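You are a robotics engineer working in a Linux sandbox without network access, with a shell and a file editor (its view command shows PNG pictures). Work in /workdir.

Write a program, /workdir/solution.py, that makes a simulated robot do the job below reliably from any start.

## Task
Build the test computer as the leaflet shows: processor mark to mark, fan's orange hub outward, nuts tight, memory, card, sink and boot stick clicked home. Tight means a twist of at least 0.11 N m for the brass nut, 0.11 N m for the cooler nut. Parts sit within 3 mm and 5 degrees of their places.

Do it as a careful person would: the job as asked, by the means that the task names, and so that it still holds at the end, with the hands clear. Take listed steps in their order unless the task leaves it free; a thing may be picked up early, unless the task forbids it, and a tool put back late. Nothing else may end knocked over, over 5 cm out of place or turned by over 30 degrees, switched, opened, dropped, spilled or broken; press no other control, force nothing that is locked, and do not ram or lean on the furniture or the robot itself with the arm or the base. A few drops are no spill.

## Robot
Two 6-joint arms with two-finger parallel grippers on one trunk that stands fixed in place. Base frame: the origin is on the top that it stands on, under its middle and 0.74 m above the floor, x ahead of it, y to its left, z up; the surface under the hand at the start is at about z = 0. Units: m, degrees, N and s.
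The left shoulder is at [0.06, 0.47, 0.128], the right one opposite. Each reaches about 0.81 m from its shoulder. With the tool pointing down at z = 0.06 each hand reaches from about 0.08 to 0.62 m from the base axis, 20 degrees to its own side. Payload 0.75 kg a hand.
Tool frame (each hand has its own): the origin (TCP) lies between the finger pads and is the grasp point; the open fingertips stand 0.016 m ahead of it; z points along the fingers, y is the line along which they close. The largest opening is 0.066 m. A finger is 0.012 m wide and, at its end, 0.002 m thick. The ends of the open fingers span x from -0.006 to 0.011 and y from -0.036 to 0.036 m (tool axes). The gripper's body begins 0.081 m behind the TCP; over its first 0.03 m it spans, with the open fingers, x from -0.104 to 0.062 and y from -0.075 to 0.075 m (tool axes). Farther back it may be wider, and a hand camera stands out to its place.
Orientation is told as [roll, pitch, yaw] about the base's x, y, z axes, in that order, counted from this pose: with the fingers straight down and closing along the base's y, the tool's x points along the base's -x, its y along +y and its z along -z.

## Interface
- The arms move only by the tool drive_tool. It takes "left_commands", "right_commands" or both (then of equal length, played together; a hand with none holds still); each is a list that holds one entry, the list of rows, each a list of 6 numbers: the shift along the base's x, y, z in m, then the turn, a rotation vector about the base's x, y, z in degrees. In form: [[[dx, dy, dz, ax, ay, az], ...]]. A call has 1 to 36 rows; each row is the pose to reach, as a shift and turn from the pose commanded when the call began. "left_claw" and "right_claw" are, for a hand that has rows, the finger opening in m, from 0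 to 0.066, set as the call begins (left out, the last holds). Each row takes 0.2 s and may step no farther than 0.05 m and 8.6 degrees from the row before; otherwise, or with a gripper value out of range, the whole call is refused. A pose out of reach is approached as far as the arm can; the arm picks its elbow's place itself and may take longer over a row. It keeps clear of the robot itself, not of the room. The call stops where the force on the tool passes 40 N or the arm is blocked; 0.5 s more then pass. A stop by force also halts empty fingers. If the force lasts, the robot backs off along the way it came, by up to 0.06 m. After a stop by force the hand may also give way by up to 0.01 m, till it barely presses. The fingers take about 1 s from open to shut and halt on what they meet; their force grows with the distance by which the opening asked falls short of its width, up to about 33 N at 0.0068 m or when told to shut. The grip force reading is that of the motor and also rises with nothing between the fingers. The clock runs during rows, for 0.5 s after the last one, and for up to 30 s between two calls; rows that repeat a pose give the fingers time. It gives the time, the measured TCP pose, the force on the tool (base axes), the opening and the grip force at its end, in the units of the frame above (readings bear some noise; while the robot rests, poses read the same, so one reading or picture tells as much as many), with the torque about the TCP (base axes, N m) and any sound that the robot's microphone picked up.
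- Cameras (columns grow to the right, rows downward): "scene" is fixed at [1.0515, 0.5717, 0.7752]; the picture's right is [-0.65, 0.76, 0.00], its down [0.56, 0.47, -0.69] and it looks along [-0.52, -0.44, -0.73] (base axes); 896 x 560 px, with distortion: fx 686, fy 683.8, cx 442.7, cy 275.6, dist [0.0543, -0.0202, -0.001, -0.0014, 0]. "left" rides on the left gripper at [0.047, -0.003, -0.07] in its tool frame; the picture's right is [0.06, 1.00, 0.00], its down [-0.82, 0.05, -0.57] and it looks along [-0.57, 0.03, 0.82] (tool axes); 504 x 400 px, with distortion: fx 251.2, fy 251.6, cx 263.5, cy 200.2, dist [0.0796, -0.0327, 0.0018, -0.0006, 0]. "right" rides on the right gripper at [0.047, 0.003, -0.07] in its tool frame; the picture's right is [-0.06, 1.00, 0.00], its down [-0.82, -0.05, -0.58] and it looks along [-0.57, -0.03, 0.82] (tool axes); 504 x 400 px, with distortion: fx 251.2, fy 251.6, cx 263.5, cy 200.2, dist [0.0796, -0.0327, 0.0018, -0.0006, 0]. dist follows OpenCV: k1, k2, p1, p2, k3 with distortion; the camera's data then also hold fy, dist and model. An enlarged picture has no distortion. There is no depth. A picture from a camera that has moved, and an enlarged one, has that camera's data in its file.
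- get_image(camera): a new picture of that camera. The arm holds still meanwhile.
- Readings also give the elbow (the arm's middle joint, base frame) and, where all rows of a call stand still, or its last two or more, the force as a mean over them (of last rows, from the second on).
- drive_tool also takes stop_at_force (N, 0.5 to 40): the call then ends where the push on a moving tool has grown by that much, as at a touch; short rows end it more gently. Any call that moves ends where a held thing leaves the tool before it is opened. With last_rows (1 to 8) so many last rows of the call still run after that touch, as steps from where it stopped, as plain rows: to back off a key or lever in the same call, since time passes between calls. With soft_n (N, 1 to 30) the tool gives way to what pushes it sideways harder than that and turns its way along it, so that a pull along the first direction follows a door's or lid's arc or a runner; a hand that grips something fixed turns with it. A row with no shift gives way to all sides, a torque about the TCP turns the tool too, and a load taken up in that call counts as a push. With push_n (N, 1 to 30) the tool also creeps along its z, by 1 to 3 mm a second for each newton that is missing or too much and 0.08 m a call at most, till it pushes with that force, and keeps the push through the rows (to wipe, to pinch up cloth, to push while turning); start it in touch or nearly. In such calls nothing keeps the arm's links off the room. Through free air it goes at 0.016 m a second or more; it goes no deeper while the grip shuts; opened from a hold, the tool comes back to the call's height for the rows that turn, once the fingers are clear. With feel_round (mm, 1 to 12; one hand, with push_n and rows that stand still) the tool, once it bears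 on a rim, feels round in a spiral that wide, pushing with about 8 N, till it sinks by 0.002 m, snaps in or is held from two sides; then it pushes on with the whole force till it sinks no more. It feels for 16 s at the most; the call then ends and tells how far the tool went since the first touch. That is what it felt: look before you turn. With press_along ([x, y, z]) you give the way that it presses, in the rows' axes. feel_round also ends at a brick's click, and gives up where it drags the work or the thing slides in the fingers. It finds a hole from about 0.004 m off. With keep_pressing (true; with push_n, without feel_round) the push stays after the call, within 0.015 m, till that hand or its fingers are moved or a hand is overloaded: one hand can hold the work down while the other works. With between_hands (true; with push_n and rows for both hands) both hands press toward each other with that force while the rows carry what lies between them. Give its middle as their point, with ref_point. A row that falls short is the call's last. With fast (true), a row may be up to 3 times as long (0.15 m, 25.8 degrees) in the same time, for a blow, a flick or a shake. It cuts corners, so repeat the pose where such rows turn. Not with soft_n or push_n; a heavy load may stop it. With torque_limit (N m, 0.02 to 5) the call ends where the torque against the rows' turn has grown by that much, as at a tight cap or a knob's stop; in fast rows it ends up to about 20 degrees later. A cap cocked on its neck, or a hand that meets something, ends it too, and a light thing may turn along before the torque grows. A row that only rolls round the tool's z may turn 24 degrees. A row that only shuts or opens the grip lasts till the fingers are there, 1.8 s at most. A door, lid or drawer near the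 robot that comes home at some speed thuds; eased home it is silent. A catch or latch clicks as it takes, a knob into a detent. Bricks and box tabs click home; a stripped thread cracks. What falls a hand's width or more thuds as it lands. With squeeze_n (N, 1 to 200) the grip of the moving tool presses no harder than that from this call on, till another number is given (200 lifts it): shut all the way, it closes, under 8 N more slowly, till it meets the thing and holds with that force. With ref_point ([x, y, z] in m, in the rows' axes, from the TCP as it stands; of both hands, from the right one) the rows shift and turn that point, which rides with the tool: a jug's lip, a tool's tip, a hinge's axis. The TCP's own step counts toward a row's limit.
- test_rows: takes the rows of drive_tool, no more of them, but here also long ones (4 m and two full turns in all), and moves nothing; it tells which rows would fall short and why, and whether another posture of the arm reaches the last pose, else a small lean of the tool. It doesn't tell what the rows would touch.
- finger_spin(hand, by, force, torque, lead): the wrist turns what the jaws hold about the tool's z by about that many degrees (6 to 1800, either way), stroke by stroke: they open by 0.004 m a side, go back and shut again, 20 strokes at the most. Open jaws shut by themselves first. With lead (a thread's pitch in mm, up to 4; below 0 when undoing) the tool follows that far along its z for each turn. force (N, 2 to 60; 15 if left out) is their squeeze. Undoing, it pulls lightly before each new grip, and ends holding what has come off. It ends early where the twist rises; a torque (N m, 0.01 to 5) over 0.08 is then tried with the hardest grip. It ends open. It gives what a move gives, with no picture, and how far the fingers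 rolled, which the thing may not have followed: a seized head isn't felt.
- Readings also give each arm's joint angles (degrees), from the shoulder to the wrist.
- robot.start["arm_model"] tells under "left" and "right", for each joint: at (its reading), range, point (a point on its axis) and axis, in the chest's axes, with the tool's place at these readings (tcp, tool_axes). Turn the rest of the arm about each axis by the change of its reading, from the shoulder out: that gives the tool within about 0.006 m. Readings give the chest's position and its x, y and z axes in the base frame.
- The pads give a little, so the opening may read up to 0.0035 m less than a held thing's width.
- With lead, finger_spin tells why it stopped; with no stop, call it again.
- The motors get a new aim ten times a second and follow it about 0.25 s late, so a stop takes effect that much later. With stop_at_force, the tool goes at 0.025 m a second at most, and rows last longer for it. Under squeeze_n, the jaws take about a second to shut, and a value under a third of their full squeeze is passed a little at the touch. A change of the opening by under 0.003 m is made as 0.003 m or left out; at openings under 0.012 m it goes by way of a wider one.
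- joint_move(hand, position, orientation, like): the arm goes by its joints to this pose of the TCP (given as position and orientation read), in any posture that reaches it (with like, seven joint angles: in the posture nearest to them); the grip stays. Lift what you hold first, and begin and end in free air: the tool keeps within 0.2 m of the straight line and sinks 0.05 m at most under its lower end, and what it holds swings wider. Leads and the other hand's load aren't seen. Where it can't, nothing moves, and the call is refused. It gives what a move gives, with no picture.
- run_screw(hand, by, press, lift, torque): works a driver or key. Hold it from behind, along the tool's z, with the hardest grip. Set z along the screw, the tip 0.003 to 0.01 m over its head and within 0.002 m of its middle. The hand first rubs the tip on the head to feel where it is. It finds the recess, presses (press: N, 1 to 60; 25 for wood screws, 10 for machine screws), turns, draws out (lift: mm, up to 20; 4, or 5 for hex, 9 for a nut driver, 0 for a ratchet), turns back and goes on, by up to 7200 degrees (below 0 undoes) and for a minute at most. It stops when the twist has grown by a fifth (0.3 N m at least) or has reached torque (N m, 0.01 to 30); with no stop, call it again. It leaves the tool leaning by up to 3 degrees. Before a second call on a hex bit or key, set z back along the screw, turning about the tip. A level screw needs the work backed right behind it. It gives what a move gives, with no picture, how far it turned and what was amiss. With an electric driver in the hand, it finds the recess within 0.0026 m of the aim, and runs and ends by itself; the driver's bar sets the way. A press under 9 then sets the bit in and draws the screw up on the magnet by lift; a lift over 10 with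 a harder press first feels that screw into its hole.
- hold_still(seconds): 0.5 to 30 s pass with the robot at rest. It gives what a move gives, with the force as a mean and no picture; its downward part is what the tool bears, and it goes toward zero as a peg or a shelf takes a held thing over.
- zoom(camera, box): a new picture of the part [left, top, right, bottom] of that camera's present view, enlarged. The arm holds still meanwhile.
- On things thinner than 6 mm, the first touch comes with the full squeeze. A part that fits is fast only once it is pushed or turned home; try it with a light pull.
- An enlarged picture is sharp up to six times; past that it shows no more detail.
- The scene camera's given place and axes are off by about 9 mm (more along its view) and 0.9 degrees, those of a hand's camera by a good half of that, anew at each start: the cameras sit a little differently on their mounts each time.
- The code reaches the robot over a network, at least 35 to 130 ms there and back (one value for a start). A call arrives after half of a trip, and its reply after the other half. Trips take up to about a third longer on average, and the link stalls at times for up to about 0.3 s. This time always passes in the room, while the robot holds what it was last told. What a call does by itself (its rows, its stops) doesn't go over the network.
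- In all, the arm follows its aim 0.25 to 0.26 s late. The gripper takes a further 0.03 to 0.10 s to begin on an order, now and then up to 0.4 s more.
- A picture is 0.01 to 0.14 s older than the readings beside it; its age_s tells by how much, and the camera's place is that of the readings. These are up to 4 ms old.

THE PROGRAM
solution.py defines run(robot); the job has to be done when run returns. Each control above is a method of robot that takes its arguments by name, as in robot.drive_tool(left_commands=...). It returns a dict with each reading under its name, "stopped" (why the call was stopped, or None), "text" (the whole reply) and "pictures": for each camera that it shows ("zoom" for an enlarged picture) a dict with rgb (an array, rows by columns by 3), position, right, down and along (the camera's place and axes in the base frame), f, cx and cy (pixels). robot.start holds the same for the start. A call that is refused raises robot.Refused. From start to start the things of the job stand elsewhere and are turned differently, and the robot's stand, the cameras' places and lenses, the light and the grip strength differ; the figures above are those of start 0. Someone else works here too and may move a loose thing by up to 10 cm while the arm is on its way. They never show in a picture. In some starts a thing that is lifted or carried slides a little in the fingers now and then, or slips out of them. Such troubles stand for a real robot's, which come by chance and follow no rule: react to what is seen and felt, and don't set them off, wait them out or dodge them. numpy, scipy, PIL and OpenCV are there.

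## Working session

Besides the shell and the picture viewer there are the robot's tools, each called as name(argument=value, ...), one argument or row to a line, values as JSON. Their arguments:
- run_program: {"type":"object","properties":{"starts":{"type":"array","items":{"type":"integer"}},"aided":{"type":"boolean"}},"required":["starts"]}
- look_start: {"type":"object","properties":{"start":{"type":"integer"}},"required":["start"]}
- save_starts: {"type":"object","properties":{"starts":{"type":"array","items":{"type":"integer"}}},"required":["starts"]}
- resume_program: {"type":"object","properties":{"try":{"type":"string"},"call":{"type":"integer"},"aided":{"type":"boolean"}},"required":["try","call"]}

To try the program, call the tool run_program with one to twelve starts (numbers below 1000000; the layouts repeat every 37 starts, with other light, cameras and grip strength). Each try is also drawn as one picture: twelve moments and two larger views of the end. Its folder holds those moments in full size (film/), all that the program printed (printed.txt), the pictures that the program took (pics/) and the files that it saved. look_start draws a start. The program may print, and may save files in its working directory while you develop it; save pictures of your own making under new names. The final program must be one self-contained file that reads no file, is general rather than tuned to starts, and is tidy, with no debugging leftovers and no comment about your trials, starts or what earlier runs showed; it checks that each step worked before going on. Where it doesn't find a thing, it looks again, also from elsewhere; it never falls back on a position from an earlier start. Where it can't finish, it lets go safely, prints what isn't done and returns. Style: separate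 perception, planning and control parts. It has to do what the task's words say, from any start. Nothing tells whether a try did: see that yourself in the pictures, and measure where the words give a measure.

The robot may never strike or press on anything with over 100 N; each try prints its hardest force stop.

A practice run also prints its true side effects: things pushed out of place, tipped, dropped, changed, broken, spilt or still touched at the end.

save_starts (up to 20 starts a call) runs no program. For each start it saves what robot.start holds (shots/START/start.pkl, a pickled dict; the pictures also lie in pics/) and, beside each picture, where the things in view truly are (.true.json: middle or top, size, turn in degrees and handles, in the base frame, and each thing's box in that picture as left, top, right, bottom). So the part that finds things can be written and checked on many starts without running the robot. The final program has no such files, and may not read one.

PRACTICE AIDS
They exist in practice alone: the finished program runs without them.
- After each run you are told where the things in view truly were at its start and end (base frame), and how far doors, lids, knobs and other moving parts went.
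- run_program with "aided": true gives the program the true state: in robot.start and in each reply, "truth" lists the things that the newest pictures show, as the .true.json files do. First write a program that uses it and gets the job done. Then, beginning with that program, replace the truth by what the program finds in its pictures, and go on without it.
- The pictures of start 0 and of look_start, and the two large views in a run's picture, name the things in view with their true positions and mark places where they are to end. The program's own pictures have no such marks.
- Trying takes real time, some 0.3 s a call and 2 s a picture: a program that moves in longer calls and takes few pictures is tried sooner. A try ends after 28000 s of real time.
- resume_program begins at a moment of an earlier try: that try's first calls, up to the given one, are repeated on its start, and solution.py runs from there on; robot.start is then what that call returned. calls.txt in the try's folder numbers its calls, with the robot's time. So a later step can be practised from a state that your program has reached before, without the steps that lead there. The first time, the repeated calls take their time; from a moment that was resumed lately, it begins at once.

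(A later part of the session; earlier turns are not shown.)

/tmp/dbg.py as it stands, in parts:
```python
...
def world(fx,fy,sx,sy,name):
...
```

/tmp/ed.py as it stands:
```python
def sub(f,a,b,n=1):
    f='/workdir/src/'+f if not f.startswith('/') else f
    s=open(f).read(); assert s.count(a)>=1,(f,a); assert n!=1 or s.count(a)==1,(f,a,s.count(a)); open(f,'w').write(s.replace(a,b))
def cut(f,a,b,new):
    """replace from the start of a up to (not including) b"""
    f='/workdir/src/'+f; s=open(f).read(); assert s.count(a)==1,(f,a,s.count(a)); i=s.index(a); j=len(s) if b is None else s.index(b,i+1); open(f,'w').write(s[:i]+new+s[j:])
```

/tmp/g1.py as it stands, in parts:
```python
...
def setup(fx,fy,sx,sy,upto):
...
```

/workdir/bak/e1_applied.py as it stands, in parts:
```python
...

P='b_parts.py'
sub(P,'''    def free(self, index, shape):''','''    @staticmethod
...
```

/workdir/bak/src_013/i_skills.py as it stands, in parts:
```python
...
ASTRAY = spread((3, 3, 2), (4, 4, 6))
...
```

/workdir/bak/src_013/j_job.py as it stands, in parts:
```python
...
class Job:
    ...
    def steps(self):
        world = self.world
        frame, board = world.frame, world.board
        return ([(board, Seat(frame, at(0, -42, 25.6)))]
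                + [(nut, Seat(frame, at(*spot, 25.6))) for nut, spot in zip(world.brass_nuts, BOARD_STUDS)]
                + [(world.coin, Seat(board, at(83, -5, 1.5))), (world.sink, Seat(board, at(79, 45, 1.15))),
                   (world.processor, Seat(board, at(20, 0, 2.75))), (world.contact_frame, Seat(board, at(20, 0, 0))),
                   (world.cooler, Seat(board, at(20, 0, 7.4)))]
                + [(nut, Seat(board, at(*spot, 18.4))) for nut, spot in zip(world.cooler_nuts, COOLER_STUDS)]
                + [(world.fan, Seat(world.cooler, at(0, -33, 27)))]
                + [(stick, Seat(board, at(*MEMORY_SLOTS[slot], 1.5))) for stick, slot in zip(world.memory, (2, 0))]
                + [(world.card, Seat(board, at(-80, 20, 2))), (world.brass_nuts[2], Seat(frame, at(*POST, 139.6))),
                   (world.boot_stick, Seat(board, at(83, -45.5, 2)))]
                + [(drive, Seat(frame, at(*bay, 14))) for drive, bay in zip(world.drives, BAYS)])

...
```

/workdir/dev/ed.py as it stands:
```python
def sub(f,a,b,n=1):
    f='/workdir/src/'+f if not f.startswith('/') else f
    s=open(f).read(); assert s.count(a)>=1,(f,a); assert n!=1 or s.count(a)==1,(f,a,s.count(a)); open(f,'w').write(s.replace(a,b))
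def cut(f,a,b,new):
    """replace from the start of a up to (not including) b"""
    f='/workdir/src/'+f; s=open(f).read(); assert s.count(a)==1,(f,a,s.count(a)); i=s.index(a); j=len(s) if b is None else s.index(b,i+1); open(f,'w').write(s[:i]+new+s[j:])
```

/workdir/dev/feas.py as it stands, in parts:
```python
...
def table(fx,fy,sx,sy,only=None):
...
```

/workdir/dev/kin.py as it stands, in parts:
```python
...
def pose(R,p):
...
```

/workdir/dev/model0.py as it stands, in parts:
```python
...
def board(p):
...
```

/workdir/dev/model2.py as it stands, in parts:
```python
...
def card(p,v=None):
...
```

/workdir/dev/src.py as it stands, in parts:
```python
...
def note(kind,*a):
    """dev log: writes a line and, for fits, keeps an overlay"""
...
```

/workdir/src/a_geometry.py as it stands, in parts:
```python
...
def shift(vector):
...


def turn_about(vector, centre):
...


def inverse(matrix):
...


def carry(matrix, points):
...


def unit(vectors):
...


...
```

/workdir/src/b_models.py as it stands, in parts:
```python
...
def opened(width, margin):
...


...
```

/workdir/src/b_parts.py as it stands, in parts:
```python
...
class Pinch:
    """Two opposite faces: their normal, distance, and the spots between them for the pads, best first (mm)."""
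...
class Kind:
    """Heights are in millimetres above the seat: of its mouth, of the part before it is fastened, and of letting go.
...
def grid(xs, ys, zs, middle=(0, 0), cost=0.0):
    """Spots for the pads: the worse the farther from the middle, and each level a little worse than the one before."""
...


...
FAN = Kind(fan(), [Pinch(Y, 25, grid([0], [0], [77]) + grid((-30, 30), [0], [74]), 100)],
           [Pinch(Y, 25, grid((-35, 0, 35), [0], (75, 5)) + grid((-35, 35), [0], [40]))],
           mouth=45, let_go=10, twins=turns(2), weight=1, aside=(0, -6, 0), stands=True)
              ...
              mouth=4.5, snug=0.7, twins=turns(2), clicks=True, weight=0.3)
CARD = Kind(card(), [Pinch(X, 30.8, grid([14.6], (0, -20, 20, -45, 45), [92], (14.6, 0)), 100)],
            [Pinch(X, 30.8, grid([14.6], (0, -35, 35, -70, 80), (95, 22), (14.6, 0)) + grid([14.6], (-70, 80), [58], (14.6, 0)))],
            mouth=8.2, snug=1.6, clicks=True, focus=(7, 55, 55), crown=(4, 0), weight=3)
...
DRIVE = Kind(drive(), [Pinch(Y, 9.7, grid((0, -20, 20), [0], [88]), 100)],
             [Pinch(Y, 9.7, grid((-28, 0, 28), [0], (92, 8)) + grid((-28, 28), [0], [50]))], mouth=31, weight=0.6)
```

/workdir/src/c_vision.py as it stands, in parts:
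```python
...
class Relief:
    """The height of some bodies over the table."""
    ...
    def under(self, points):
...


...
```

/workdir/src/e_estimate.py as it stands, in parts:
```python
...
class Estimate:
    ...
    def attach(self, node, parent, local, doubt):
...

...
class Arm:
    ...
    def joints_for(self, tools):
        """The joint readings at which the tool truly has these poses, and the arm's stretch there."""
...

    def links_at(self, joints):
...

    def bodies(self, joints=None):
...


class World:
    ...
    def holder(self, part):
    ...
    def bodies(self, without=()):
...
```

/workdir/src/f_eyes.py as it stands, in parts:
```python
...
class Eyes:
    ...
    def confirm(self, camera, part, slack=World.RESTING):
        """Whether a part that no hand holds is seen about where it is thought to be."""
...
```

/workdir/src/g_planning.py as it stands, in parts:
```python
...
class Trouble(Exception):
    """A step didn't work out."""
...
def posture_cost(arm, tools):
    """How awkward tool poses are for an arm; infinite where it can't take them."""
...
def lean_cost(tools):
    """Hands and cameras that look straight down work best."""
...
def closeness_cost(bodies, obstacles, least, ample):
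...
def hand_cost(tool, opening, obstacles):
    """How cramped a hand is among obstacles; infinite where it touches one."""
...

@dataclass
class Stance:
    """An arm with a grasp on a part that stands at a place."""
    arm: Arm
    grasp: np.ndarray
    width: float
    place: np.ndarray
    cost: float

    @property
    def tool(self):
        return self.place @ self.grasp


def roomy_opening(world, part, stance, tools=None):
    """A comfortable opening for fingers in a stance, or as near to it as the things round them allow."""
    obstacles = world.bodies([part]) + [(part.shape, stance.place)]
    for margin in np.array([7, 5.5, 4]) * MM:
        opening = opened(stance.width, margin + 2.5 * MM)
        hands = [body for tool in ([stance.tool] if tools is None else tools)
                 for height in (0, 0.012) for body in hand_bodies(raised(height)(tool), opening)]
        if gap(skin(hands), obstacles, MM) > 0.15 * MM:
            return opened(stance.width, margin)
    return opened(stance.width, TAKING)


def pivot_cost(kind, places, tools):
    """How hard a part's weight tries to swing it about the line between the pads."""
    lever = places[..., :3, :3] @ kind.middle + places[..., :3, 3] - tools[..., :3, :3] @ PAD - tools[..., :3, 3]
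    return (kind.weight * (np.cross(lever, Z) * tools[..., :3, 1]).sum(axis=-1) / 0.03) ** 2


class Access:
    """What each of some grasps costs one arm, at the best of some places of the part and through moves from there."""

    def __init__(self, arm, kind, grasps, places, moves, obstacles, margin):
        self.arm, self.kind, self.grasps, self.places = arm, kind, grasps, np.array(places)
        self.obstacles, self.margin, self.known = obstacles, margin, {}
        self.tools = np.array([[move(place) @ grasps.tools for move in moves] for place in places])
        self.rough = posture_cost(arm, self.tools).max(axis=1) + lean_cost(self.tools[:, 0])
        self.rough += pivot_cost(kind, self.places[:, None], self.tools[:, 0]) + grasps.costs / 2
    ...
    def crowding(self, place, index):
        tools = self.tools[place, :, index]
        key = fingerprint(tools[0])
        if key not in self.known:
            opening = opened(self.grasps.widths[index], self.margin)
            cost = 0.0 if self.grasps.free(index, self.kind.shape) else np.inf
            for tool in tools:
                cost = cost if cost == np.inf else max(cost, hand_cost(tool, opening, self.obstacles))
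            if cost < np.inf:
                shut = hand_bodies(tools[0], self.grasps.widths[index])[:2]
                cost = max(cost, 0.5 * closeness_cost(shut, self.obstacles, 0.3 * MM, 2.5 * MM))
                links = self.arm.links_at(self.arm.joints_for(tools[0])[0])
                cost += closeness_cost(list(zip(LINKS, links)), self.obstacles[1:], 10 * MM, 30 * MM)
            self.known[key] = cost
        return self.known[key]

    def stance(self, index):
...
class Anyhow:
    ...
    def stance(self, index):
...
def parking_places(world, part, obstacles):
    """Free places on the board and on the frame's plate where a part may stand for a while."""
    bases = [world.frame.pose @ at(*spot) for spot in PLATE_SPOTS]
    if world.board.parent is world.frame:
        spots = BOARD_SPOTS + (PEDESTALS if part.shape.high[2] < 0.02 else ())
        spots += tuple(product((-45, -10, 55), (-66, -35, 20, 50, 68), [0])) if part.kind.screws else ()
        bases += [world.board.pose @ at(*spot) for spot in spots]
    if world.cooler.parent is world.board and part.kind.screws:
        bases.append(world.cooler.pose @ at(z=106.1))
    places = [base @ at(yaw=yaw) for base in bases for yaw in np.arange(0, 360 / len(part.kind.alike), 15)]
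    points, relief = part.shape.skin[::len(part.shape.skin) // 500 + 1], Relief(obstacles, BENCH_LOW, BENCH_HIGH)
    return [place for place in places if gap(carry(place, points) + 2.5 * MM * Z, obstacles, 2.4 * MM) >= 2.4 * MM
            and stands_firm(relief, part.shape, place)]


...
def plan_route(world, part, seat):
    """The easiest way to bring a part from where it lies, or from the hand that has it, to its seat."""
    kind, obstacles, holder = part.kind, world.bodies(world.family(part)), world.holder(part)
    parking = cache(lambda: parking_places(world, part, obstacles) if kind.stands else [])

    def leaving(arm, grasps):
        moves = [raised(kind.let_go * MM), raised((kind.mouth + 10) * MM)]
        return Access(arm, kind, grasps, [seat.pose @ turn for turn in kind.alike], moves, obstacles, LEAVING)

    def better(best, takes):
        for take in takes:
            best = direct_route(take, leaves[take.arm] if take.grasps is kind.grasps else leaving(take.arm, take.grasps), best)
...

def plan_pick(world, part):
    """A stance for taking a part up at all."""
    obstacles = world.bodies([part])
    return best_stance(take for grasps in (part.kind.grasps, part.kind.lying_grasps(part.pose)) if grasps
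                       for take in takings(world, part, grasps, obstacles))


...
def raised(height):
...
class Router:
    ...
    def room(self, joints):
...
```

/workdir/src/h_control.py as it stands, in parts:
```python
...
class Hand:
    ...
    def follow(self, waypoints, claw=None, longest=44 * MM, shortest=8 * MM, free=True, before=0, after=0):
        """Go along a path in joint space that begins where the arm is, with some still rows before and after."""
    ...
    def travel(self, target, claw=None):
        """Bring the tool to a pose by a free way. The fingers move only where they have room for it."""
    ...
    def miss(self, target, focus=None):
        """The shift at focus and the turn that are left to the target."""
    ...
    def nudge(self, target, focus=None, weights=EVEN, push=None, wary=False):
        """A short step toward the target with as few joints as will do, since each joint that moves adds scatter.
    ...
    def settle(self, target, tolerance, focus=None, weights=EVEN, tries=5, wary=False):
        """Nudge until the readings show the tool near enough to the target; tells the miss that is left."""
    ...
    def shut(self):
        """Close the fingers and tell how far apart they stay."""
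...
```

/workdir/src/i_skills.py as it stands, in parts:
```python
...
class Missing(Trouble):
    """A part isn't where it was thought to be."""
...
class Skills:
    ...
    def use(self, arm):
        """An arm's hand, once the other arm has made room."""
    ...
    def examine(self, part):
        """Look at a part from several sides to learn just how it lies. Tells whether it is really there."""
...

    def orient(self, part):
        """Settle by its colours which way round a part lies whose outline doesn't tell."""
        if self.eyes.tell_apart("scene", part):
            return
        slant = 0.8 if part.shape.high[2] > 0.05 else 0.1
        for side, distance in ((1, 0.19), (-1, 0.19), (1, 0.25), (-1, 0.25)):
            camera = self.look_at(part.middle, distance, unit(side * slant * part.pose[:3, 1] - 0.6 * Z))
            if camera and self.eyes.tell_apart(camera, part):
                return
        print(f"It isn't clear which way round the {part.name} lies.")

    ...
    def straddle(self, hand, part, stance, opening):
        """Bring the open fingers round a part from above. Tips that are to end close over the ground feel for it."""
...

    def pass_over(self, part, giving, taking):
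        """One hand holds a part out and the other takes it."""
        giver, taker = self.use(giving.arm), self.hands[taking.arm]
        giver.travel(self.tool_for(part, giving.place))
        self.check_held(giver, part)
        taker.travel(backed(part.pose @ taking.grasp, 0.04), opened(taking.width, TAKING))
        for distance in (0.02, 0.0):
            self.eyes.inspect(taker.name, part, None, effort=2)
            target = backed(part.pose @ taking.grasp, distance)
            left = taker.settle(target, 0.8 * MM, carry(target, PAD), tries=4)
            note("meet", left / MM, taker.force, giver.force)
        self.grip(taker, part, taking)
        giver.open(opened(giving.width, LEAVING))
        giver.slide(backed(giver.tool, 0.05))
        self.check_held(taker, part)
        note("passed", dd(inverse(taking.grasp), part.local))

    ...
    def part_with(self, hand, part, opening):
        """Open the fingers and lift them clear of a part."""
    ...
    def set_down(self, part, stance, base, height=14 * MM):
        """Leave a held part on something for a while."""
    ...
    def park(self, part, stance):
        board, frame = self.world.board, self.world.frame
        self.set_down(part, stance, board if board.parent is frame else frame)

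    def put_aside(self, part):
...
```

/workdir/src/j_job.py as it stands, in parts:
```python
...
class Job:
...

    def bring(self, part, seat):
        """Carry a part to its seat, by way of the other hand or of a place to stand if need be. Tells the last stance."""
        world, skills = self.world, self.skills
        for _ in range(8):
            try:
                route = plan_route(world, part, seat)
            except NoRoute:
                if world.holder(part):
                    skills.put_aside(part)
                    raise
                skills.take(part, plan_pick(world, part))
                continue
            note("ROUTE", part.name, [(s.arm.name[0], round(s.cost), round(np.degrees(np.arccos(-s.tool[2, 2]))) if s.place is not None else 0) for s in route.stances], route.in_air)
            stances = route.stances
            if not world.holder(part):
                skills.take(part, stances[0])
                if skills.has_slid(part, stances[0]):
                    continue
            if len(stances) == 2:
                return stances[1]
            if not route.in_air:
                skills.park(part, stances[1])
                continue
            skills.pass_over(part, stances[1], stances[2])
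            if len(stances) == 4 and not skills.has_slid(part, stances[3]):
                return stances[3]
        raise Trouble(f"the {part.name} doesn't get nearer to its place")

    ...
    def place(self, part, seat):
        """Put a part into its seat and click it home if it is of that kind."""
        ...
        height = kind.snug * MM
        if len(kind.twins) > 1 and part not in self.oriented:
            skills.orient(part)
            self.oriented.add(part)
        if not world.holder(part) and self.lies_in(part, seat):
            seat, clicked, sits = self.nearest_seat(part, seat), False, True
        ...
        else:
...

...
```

```bash
cd /workdir; cat > /tmp/e6.py <<'EOF'
from ed import *
G='g_planning.py'
sub(G,'''                links = self.arm.links_at(self.arm.joints_for(tools[0])[0])
                cost += closeness_cost(list(zip(LINKS, links)), self.obstacles[1:], 10 * MM, 30 * MM)
''','''                cost += link_cost(self.arm, tools[0], self.obstacles)
''')
sub(G,'''@dataclass
class Stance:''','''def link_cost(arm, tool, obstacles):
    """How close an arm's links come to the obstacles other than the first, which is the table."""
    return closeness_cost(list(zip(LINKS, arm.links_at(arm.joints_for(tool)[0]))), obstacles[1:], 10 * MM, 30 * MM)


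@dataclass
class Stance:''')
sub(G,'''    """Free places on the board and on the frame's plate where a part may stand for a while."""
''','''    """Free places on the board and on the frame's plate where a part may stand for a while; for the card, on its end."""
    if part.kind is CARD:
        on_end = pose(rot(X * 90 * DEG), -Z * part.shape.low[1]) @ shift(-part.kind.middle * [1, 0, 1])
        places = [at(x, y, TRAY_FLOOR, yaw) @ on_end for x, y, yaw in product((-20, 30, 80), (-260, -320, -380), range(0, 360, 30))]
        return [place for place in places if gap(carry(place, part.shape.skin) + 9 * MM * Z, obstacles, 8 * MM) >= 8 * MM]
''')
sub(G,"parking_places(world, part, obstacles) if kind.stands else [])","parking_places(world, part, obstacles) if kind.stands or kind is CARD else [])")
sub(G,'''def plan_pick(''','''@dataclass
class Swing:
    """A way to turn a part that lies flat about one of its edges: the tool's poses, and the part's before and after."""
    arm: Arm
    tools: np.ndarray
    before: np.ndarray
    after: np.ndarray
    cost: float


def lies_flat(part):
    """Whether a part that is too broad for the fingers lies on its broad side."""
    extent = part.shape.high - part.shape.low
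    return np.median(extent) > WIDEST and abs(part.pose[2, extent.argmin()]) > 0.8 and part.kind in (FAN, CARD, DRIVE)


def best_swing(world, part, swings, opening):
    """Of some swings, the one that is easiest for its arm and leaves the hand the most room."""
    obstacles, best = world.bodies([part]), None
    for swing in swings:
        smooth = np.abs(np.diff(swing.arm.joints_for(swing.tools)[0], axis=0)).max() < 30 * DEG
        swing.cost += posture_cost(swing.arm, swing.tools).max() if smooth else np.inf
    for swing in sorted(swings, key=lambda swing: swing.cost):
        if swing.cost >= (best.cost if best else 60):
            break
        swing.cost += max(hand_cost(tool, opening, obstacles) + link_cost(swing.arm, tool, obstacles) for tool in swing.tools[::3])
        swing.cost += hand_cost(swing.tools[0], opening, [part.body])
        best = swing if swing.cost < (best.cost if best else 60) else best
    if best is None:
        raise Trouble(f"no room to raise the {part.name}")
    return best


def plan_rearing(world, card):
    """Lift the card by the tab of its bracket until it stands on its far end. At first the pads slip round on the tab."""
    place, swings = card.pose, []
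    spin, angles = unit(np.cross(place[:3, 1], Z)), np.linspace(0, np.arccos(place[2, 1]), 13)
    hinge = min(carry(place, np.array([[0, -80, 58], [30, -80, 58]]) * MM), key=lambda corner: corner[2])
    places = [turn_about(spin * angle, hinge) @ place for angle in angles]
    for arm, (grasp, _), slip in product(world.arms.values(), CARD_TAB.tools(-X * np.sign(place[2, 0])), (35, 50, 65)):
        tools = [turn_about(-spin * min(angle, slip * DEG), carry(each @ grasp, PAD)) @ each @ grasp
                 for angle, each in zip(angles, places)]
        swings.append(Swing(arm, np.array(tools), place, places[-1], slip / 20 + max(lean_cost(np.array(tools))) / 2))
    return best_swing(world, card, swings, NARROWEST)


def plan_tipping(world, part):
    """Push a slab's narrow face forward and up with the shut fingertips until the slab stands on the opposite one."""
    place, half, swings = part.pose, (part.shape.high - part.shape.low) / 2, []
    thin, loose = half.argmin(), world.bodies([part, world.table])
    up, relief = place[:3, thin] * np.sign(place[2, thin]), Relief(world.bodies([part]), BENCH_LOW, BENCH_HIGH)
    for axis, sign in product({0, 1, 2} - {thin}, (1, -1)):
        ahead = sign * place[:3, axis]
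        hinge, touch = part.middle + ahead * half[axis] - up * half[thin], part.middle - ahead * half[axis] + 0.35 * up * half[thin]
        level, angles = unit(ahead * [1, 1, 0]), np.linspace(0, np.arccos(-ahead[2]), 16)
        moves = [shift(level * 8 * MM * min(angle / (25 * DEG), 1)) @ turn_about(np.cross(up, ahead) * angle, hinge) for angle in angles]
        tips = [touch - 6 * MM * level] + [carry(move, touch + 2 * MM * ahead) for move in moves]
        after = moves[-1] @ place
        foot = carry(after, part.shape.skin)
        ground = relief.under(foot[foot[:, 2] < foot[:, 2].min() + 2 * MM] + 4 * MM * np.array([[level], [-level]]))
        cost = 40 * half[axis] + 6 * (np.ptp(ground) > 2 * MM) + 3 * angles[-1]
        cost += 20 * any(gap(carry(move @ place, part.shape.skin), loose, 4 * MM) < 4 * MM for move in moves[5::5])
        for arm, lean, roll in product(world.arms.values(), (25, 35, 45, 55), range(0, 360, 90)):
            along = rot(np.cross(level, Z) * lean * DEG) @ -Z
            across = rot(along * roll * DEG) @ np.cross(level, Z)
            axes = np.c_[np.cross(across, along), across, along]
            tools = [pose(axes, tip - axes @ TIP[(TIP @ axes.T @ level).argmax()] if roll % 180 == 0 else tip - axes @ TIP.mean(axis=0))
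                     for tip in tips]
            swings.append(Swing(arm, np.array(tools), place, after, cost + abs(lean - 45) / 10 + 2 * (roll % 180 == 0)))
    return best_swing(world, part, swings, 0)


def plan_pick(''')
P='b_parts.py'
sub(P,"CARD = Kind(card(), [Pinch(X, 30.8, grid([14.6], (0, -20, 20, -45, 45), [92], (14.6, 0)), 100)],",
"CARD_TAB = Pinch(Z, 1.6, grid([14], [111], [111.2]))\nCARD = Kind(card(), [Pinch(X, 30.8, grid([14.6], (0, -20, 20, -45, 45), [92], (14.6, 0))\n                           + grid([14.6], (0, -20, 20), (76, 62), (14.6, 0), 2), 100)],")
S='i_skills.py'
sub(S,'''    def pass_over(''','''    def stand_up(self, part):
        """Turn a part that lies on its broad side onto a narrow one, from where the fingers can take it."""
        swing = (plan_rearing if part.kind is CARD else plan_tipping)(self.world, part)
        note("SWING", swing.arm.name, swing.cost, dd(at(), swing.before), dd(at(), swing.after), swing.tools[0][:3, 2], swing.tools[-1][:3, 2])
        hand, start = self.use(swing.arm), inverse(swing.before) @ swing.tools[0]
        if part.kind is CARD:
            self.straddle(hand, part, Stance(swing.arm, start, 0, swing.before, 0), opened(0, 8 * MM))
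            hand.shut()
        else:
            hand.travel(raised(0.03)(swing.tools[0]), 0)
            if not self.eyes.confirm(hand.name, part):
                raise Missing(f"the {part.name} isn't where it was")
            hand.settle(part.pose @ start, 0.8 * MM, wary=True)
        change = part.pose @ inverse(swing.before)
        tools, after = change @ swing.tools, change @ swing.after
        part.haunts += [part.pose, after]
        hand.follow(hand.arm.joints_for(tools[1:])[0], longest=10 * MM, shortest=5 * MM, free=False)
        hand.nudge(tools[-1], push=-Z)
        note("swung", hand.miss(tools[-1])[:3] / MM, hand.force, hand.arm.opening / MM)
        self.estimate.attach(part, self.world.table, after, ASTRAY)
        self.part_with(hand, part, opened(0, 12 * MM) if part.kind is CARD else 0)
        if not self.examine(part):
            raise Missing(f"the {part.name} doesn't stand")

    def pass_over(''')
sub(S,'''        board, frame = self.world.board, self.world.frame
        self.set_down(part, stance, board if board.parent is frame else frame)
''','''        world = self.world
        base = world.board if world.board.parent is world.frame else world.frame
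        self.set_down(part, stance, world.table if abs(stance.place[1, 3]) > TRAY_Y[0] * MM else base)
''')
J='j_job.py'
sub(J,'''        for _ in range(8):
            try:
''','''        for _ in range(10):
            if not world.holder(part) and lies_flat(part):
                skills.stand_up(part)
                self.oriented.discard(part)
                continue
            self.orient(part)
            try:
''')
sub(J,'''        if len(kind.twins) > 1 and part not in self.oriented:
            skills.orient(part)
            self.oriented.add(part)
''','''        self.orient(part)
''')
sub(J,'''    def bring(''','''    def orient(self, part):
        if len(part.kind.twins) > 1 and part not in self.oriented:
            self.skills.orient(part)
            self.oriented.add(part)

    def bring(''')
EOF
./py /tmp/e6.py; cat > /tmp/h2.py <<'EOF'
import sys; sys.path.insert(0,'/tmp')
from g1 import *
def show(r): return [(s.arm.name[0],round(s.cost),round(lean(s)) if s.place is not None else '-') for s in r.stances],r.in_air,round(r.cost)
for fx,fy,sx,sy in((450,-60,-33,17),(500,40,-32,-17)):
    w,part,seat=setup(fx,fy,sx,sy,'card')
    for flip in (1,-1):
        ax=np.c_[-Z*flip,-Y,-X*flip]; part.local=pose(ax,np.array([-209,-417,15])*MM-ax@np.array([15,21,56])*MM); part.moved=True
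        t=time.time()
        try: s=plan_rearing(w,part)
        except Trouble as e: print(e); continue
        print(fx,flip,lies_flat(part),s.arm.name,round(s.cost,1),s.tools[0][:3,2],s.tools[0][:3,0],s.tools[-1][:3,2],dd(at(),s.after),round(time.time()-t))
        part.local=s.after; t=time.time()
        try: r=plan_route(w,part,seat); print('   ',show(r),[dd(at(),x.place)[:3] for x in r.stances[1:2]],[(x.grasp[:3,3]/MM).round() for x in r.stances[::2]],round(time.time()-t))
        except Trouble as e: print(e)
    w,part,seat=setup(fx,fy,sx,sy,'fan')
    for x,y,z,yaw in((-220,300,0,20),(-90,300,4,0),(-80,500,0,50)):
        part.local=at(x,y,z+12.5,yaw)@pose(rot(X*90*DEG))@shift(-part.kind.middle); part.moved=True; t=time.time()
        try: s=plan_tipping(w,part)
        except Trouble as e: print(e); continue
        print('fan',lies_flat(part),s.arm.name,round(s.cost,1),s.tools[0][:3,2],s.tools[0][:3,0],dd(at(),s.after),round(time.time()-t))
EOF
./py /tmp/h2.py
```

```text
450 1 True right 3.5 [ 0.    0.71 -0.71] [0.   0.71 0.71] [ 0.   -0.17 -0.98] [-153.  -286.    80.    69.3  -69.3  -69.3] 0
    ([('r', 3, 0), ('r', 1, 53), ('l', 3, 53), ('l', 6, 15)], True, 23) [array([-74.6,  -1. , 248.2])] [array([15., 31., 65.]), array([15., 20., 88.])] 2
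450 -1 True right 2.9 [ 0.    0.38 -0.92] [ 0.   -0.92 -0.38] [ 0.   -0.54 -0.84] [-265.  -316.    80.    69.3   69.3   69.3] 0
    ([('r', 3, 0), ('r', 1, 53), ('l', 3, 53), ('l', 6, 15)], True, 23) [array([-74.6,  -1. , 248.2])] [array([15., 31., 65.]), array([15., 20., 88.])] 2
fan True left 6.8 [-0.66 -0.24 -0.71] [-0.34  0.94 -0.  ] [-290.6  316.9   39.9   83.7  -58.6   83.7] 0
fan True left 12.9 [ 0.   -0.71 -0.71] [-1.  0. -0.] [ -90.   239.4   83.9 -180.    -0.    -0. ] 0
fan True left 6.8 [ 0.45  0.54 -0.71] [-0.77  0.64  0.  ] [-71.7 572.1  39.9  31.3  86.  -31.3] 0
500 1 True right 3.6 [ 0.    0.71 -0.71] [0.   0.71 0.71] [ 0.   -0.17 -0.98] [-153.  -286.    80.    69.3  -69.3  -69.3] 0
    ([('r', 4, 23), ('r', 2, 67), ('l', 2, 36), ('l', 7, 8)], True, 21) [array([-20.2,  15.5, 228.9])] [array([15., 32., 63.]), array([ 15.,  25., 103.])] 2
500 -1 True right 3.2 [ 0.    0.38 -0.92] [ 0.   -0.92 -0.38] [ 0.   -0.54 -0.84] [-265.  -316.    80.    69.3   69.3   69.3] 0
    ([('r', 4, 23), ('r', 2, 67), ('l', 2, 36), ('l', 7, 8)], True, 22) [array([-20.2,  15.5, 228.9])] [array([15., 32., 63.]), array([ 15.,  25., 103.])] 3
fan True left 6.8 [-0.66 -0.24 -0.71] [-0.34  0.94 -0.  ] [-290.6  316.9   39.9   83.7  -58.6   83.7] 0
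fan True left 12.9 [ 0.   -0.71 -0.71] [-1.  0. -0.] [ -90.   239.4   83.9 -180.    -0.    -0. ] 0
fan True left 6.9 [ 0.45  0.54 -0.71] [-0.77  0.64  0.  ] [-71.7 572.1  39.9  31.3  86.  -31.3] 0
```

```bash
cd /workdir; ls; cat solution.py; wc -l src/*.py dev/src.py
```

```text
bak
data
dev
lg
pics
py
runs
shots
solution.py
src
start0
import sys,os,traceback; sys.path.insert(0,'/workdir/dev')
from src import *
G1,G2,G3,G4=[0,1,2,14],[0,3,4,5,6,7,10],[0,7,8,9],[0,11,12,13,15,16,17]
PLAN={113:G1,114:G2,115:G3,116:G4,111:G2,117:G1,118:G4,119:G3,120:G2,121:G4,123:G3,124:G1}
def run(robot):
    robot,n,J=begin(robot)
    try: J.survey()
    except Exception as e: log('FAILED survey',traceback.format_exc()[-700:]); print('survey',repr(e)); return
    for i in PLAN[n]:
        log('=====',i,J.steps[i].title)
        try: J.carry_out(J.steps[i])
        except Exception as e:
            log('FAILED',traceback.format_exc()[-700:]); print(i,repr(e))
            try: J.finish()
            except Exception: log('FAILED finish',traceback.format_exc()[-700:]); return
            if i==0: return
        if robot.t>1100: break
    log('===== end'); J.finish()
   232 src/a_geometry.py
   218 src/b_models.py
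   167 src/b_parts.py
   521 src/c_vision.py
    77 src/d_kinematics.py
   235 src/e_estimate.py
   196 src/f_eyes.py
   668 src/g_planning.py
   244 src/h_control.py
   472 src/i_skills.py
   237 src/j_job.py
    96 dev/src.py
  3363 total
```

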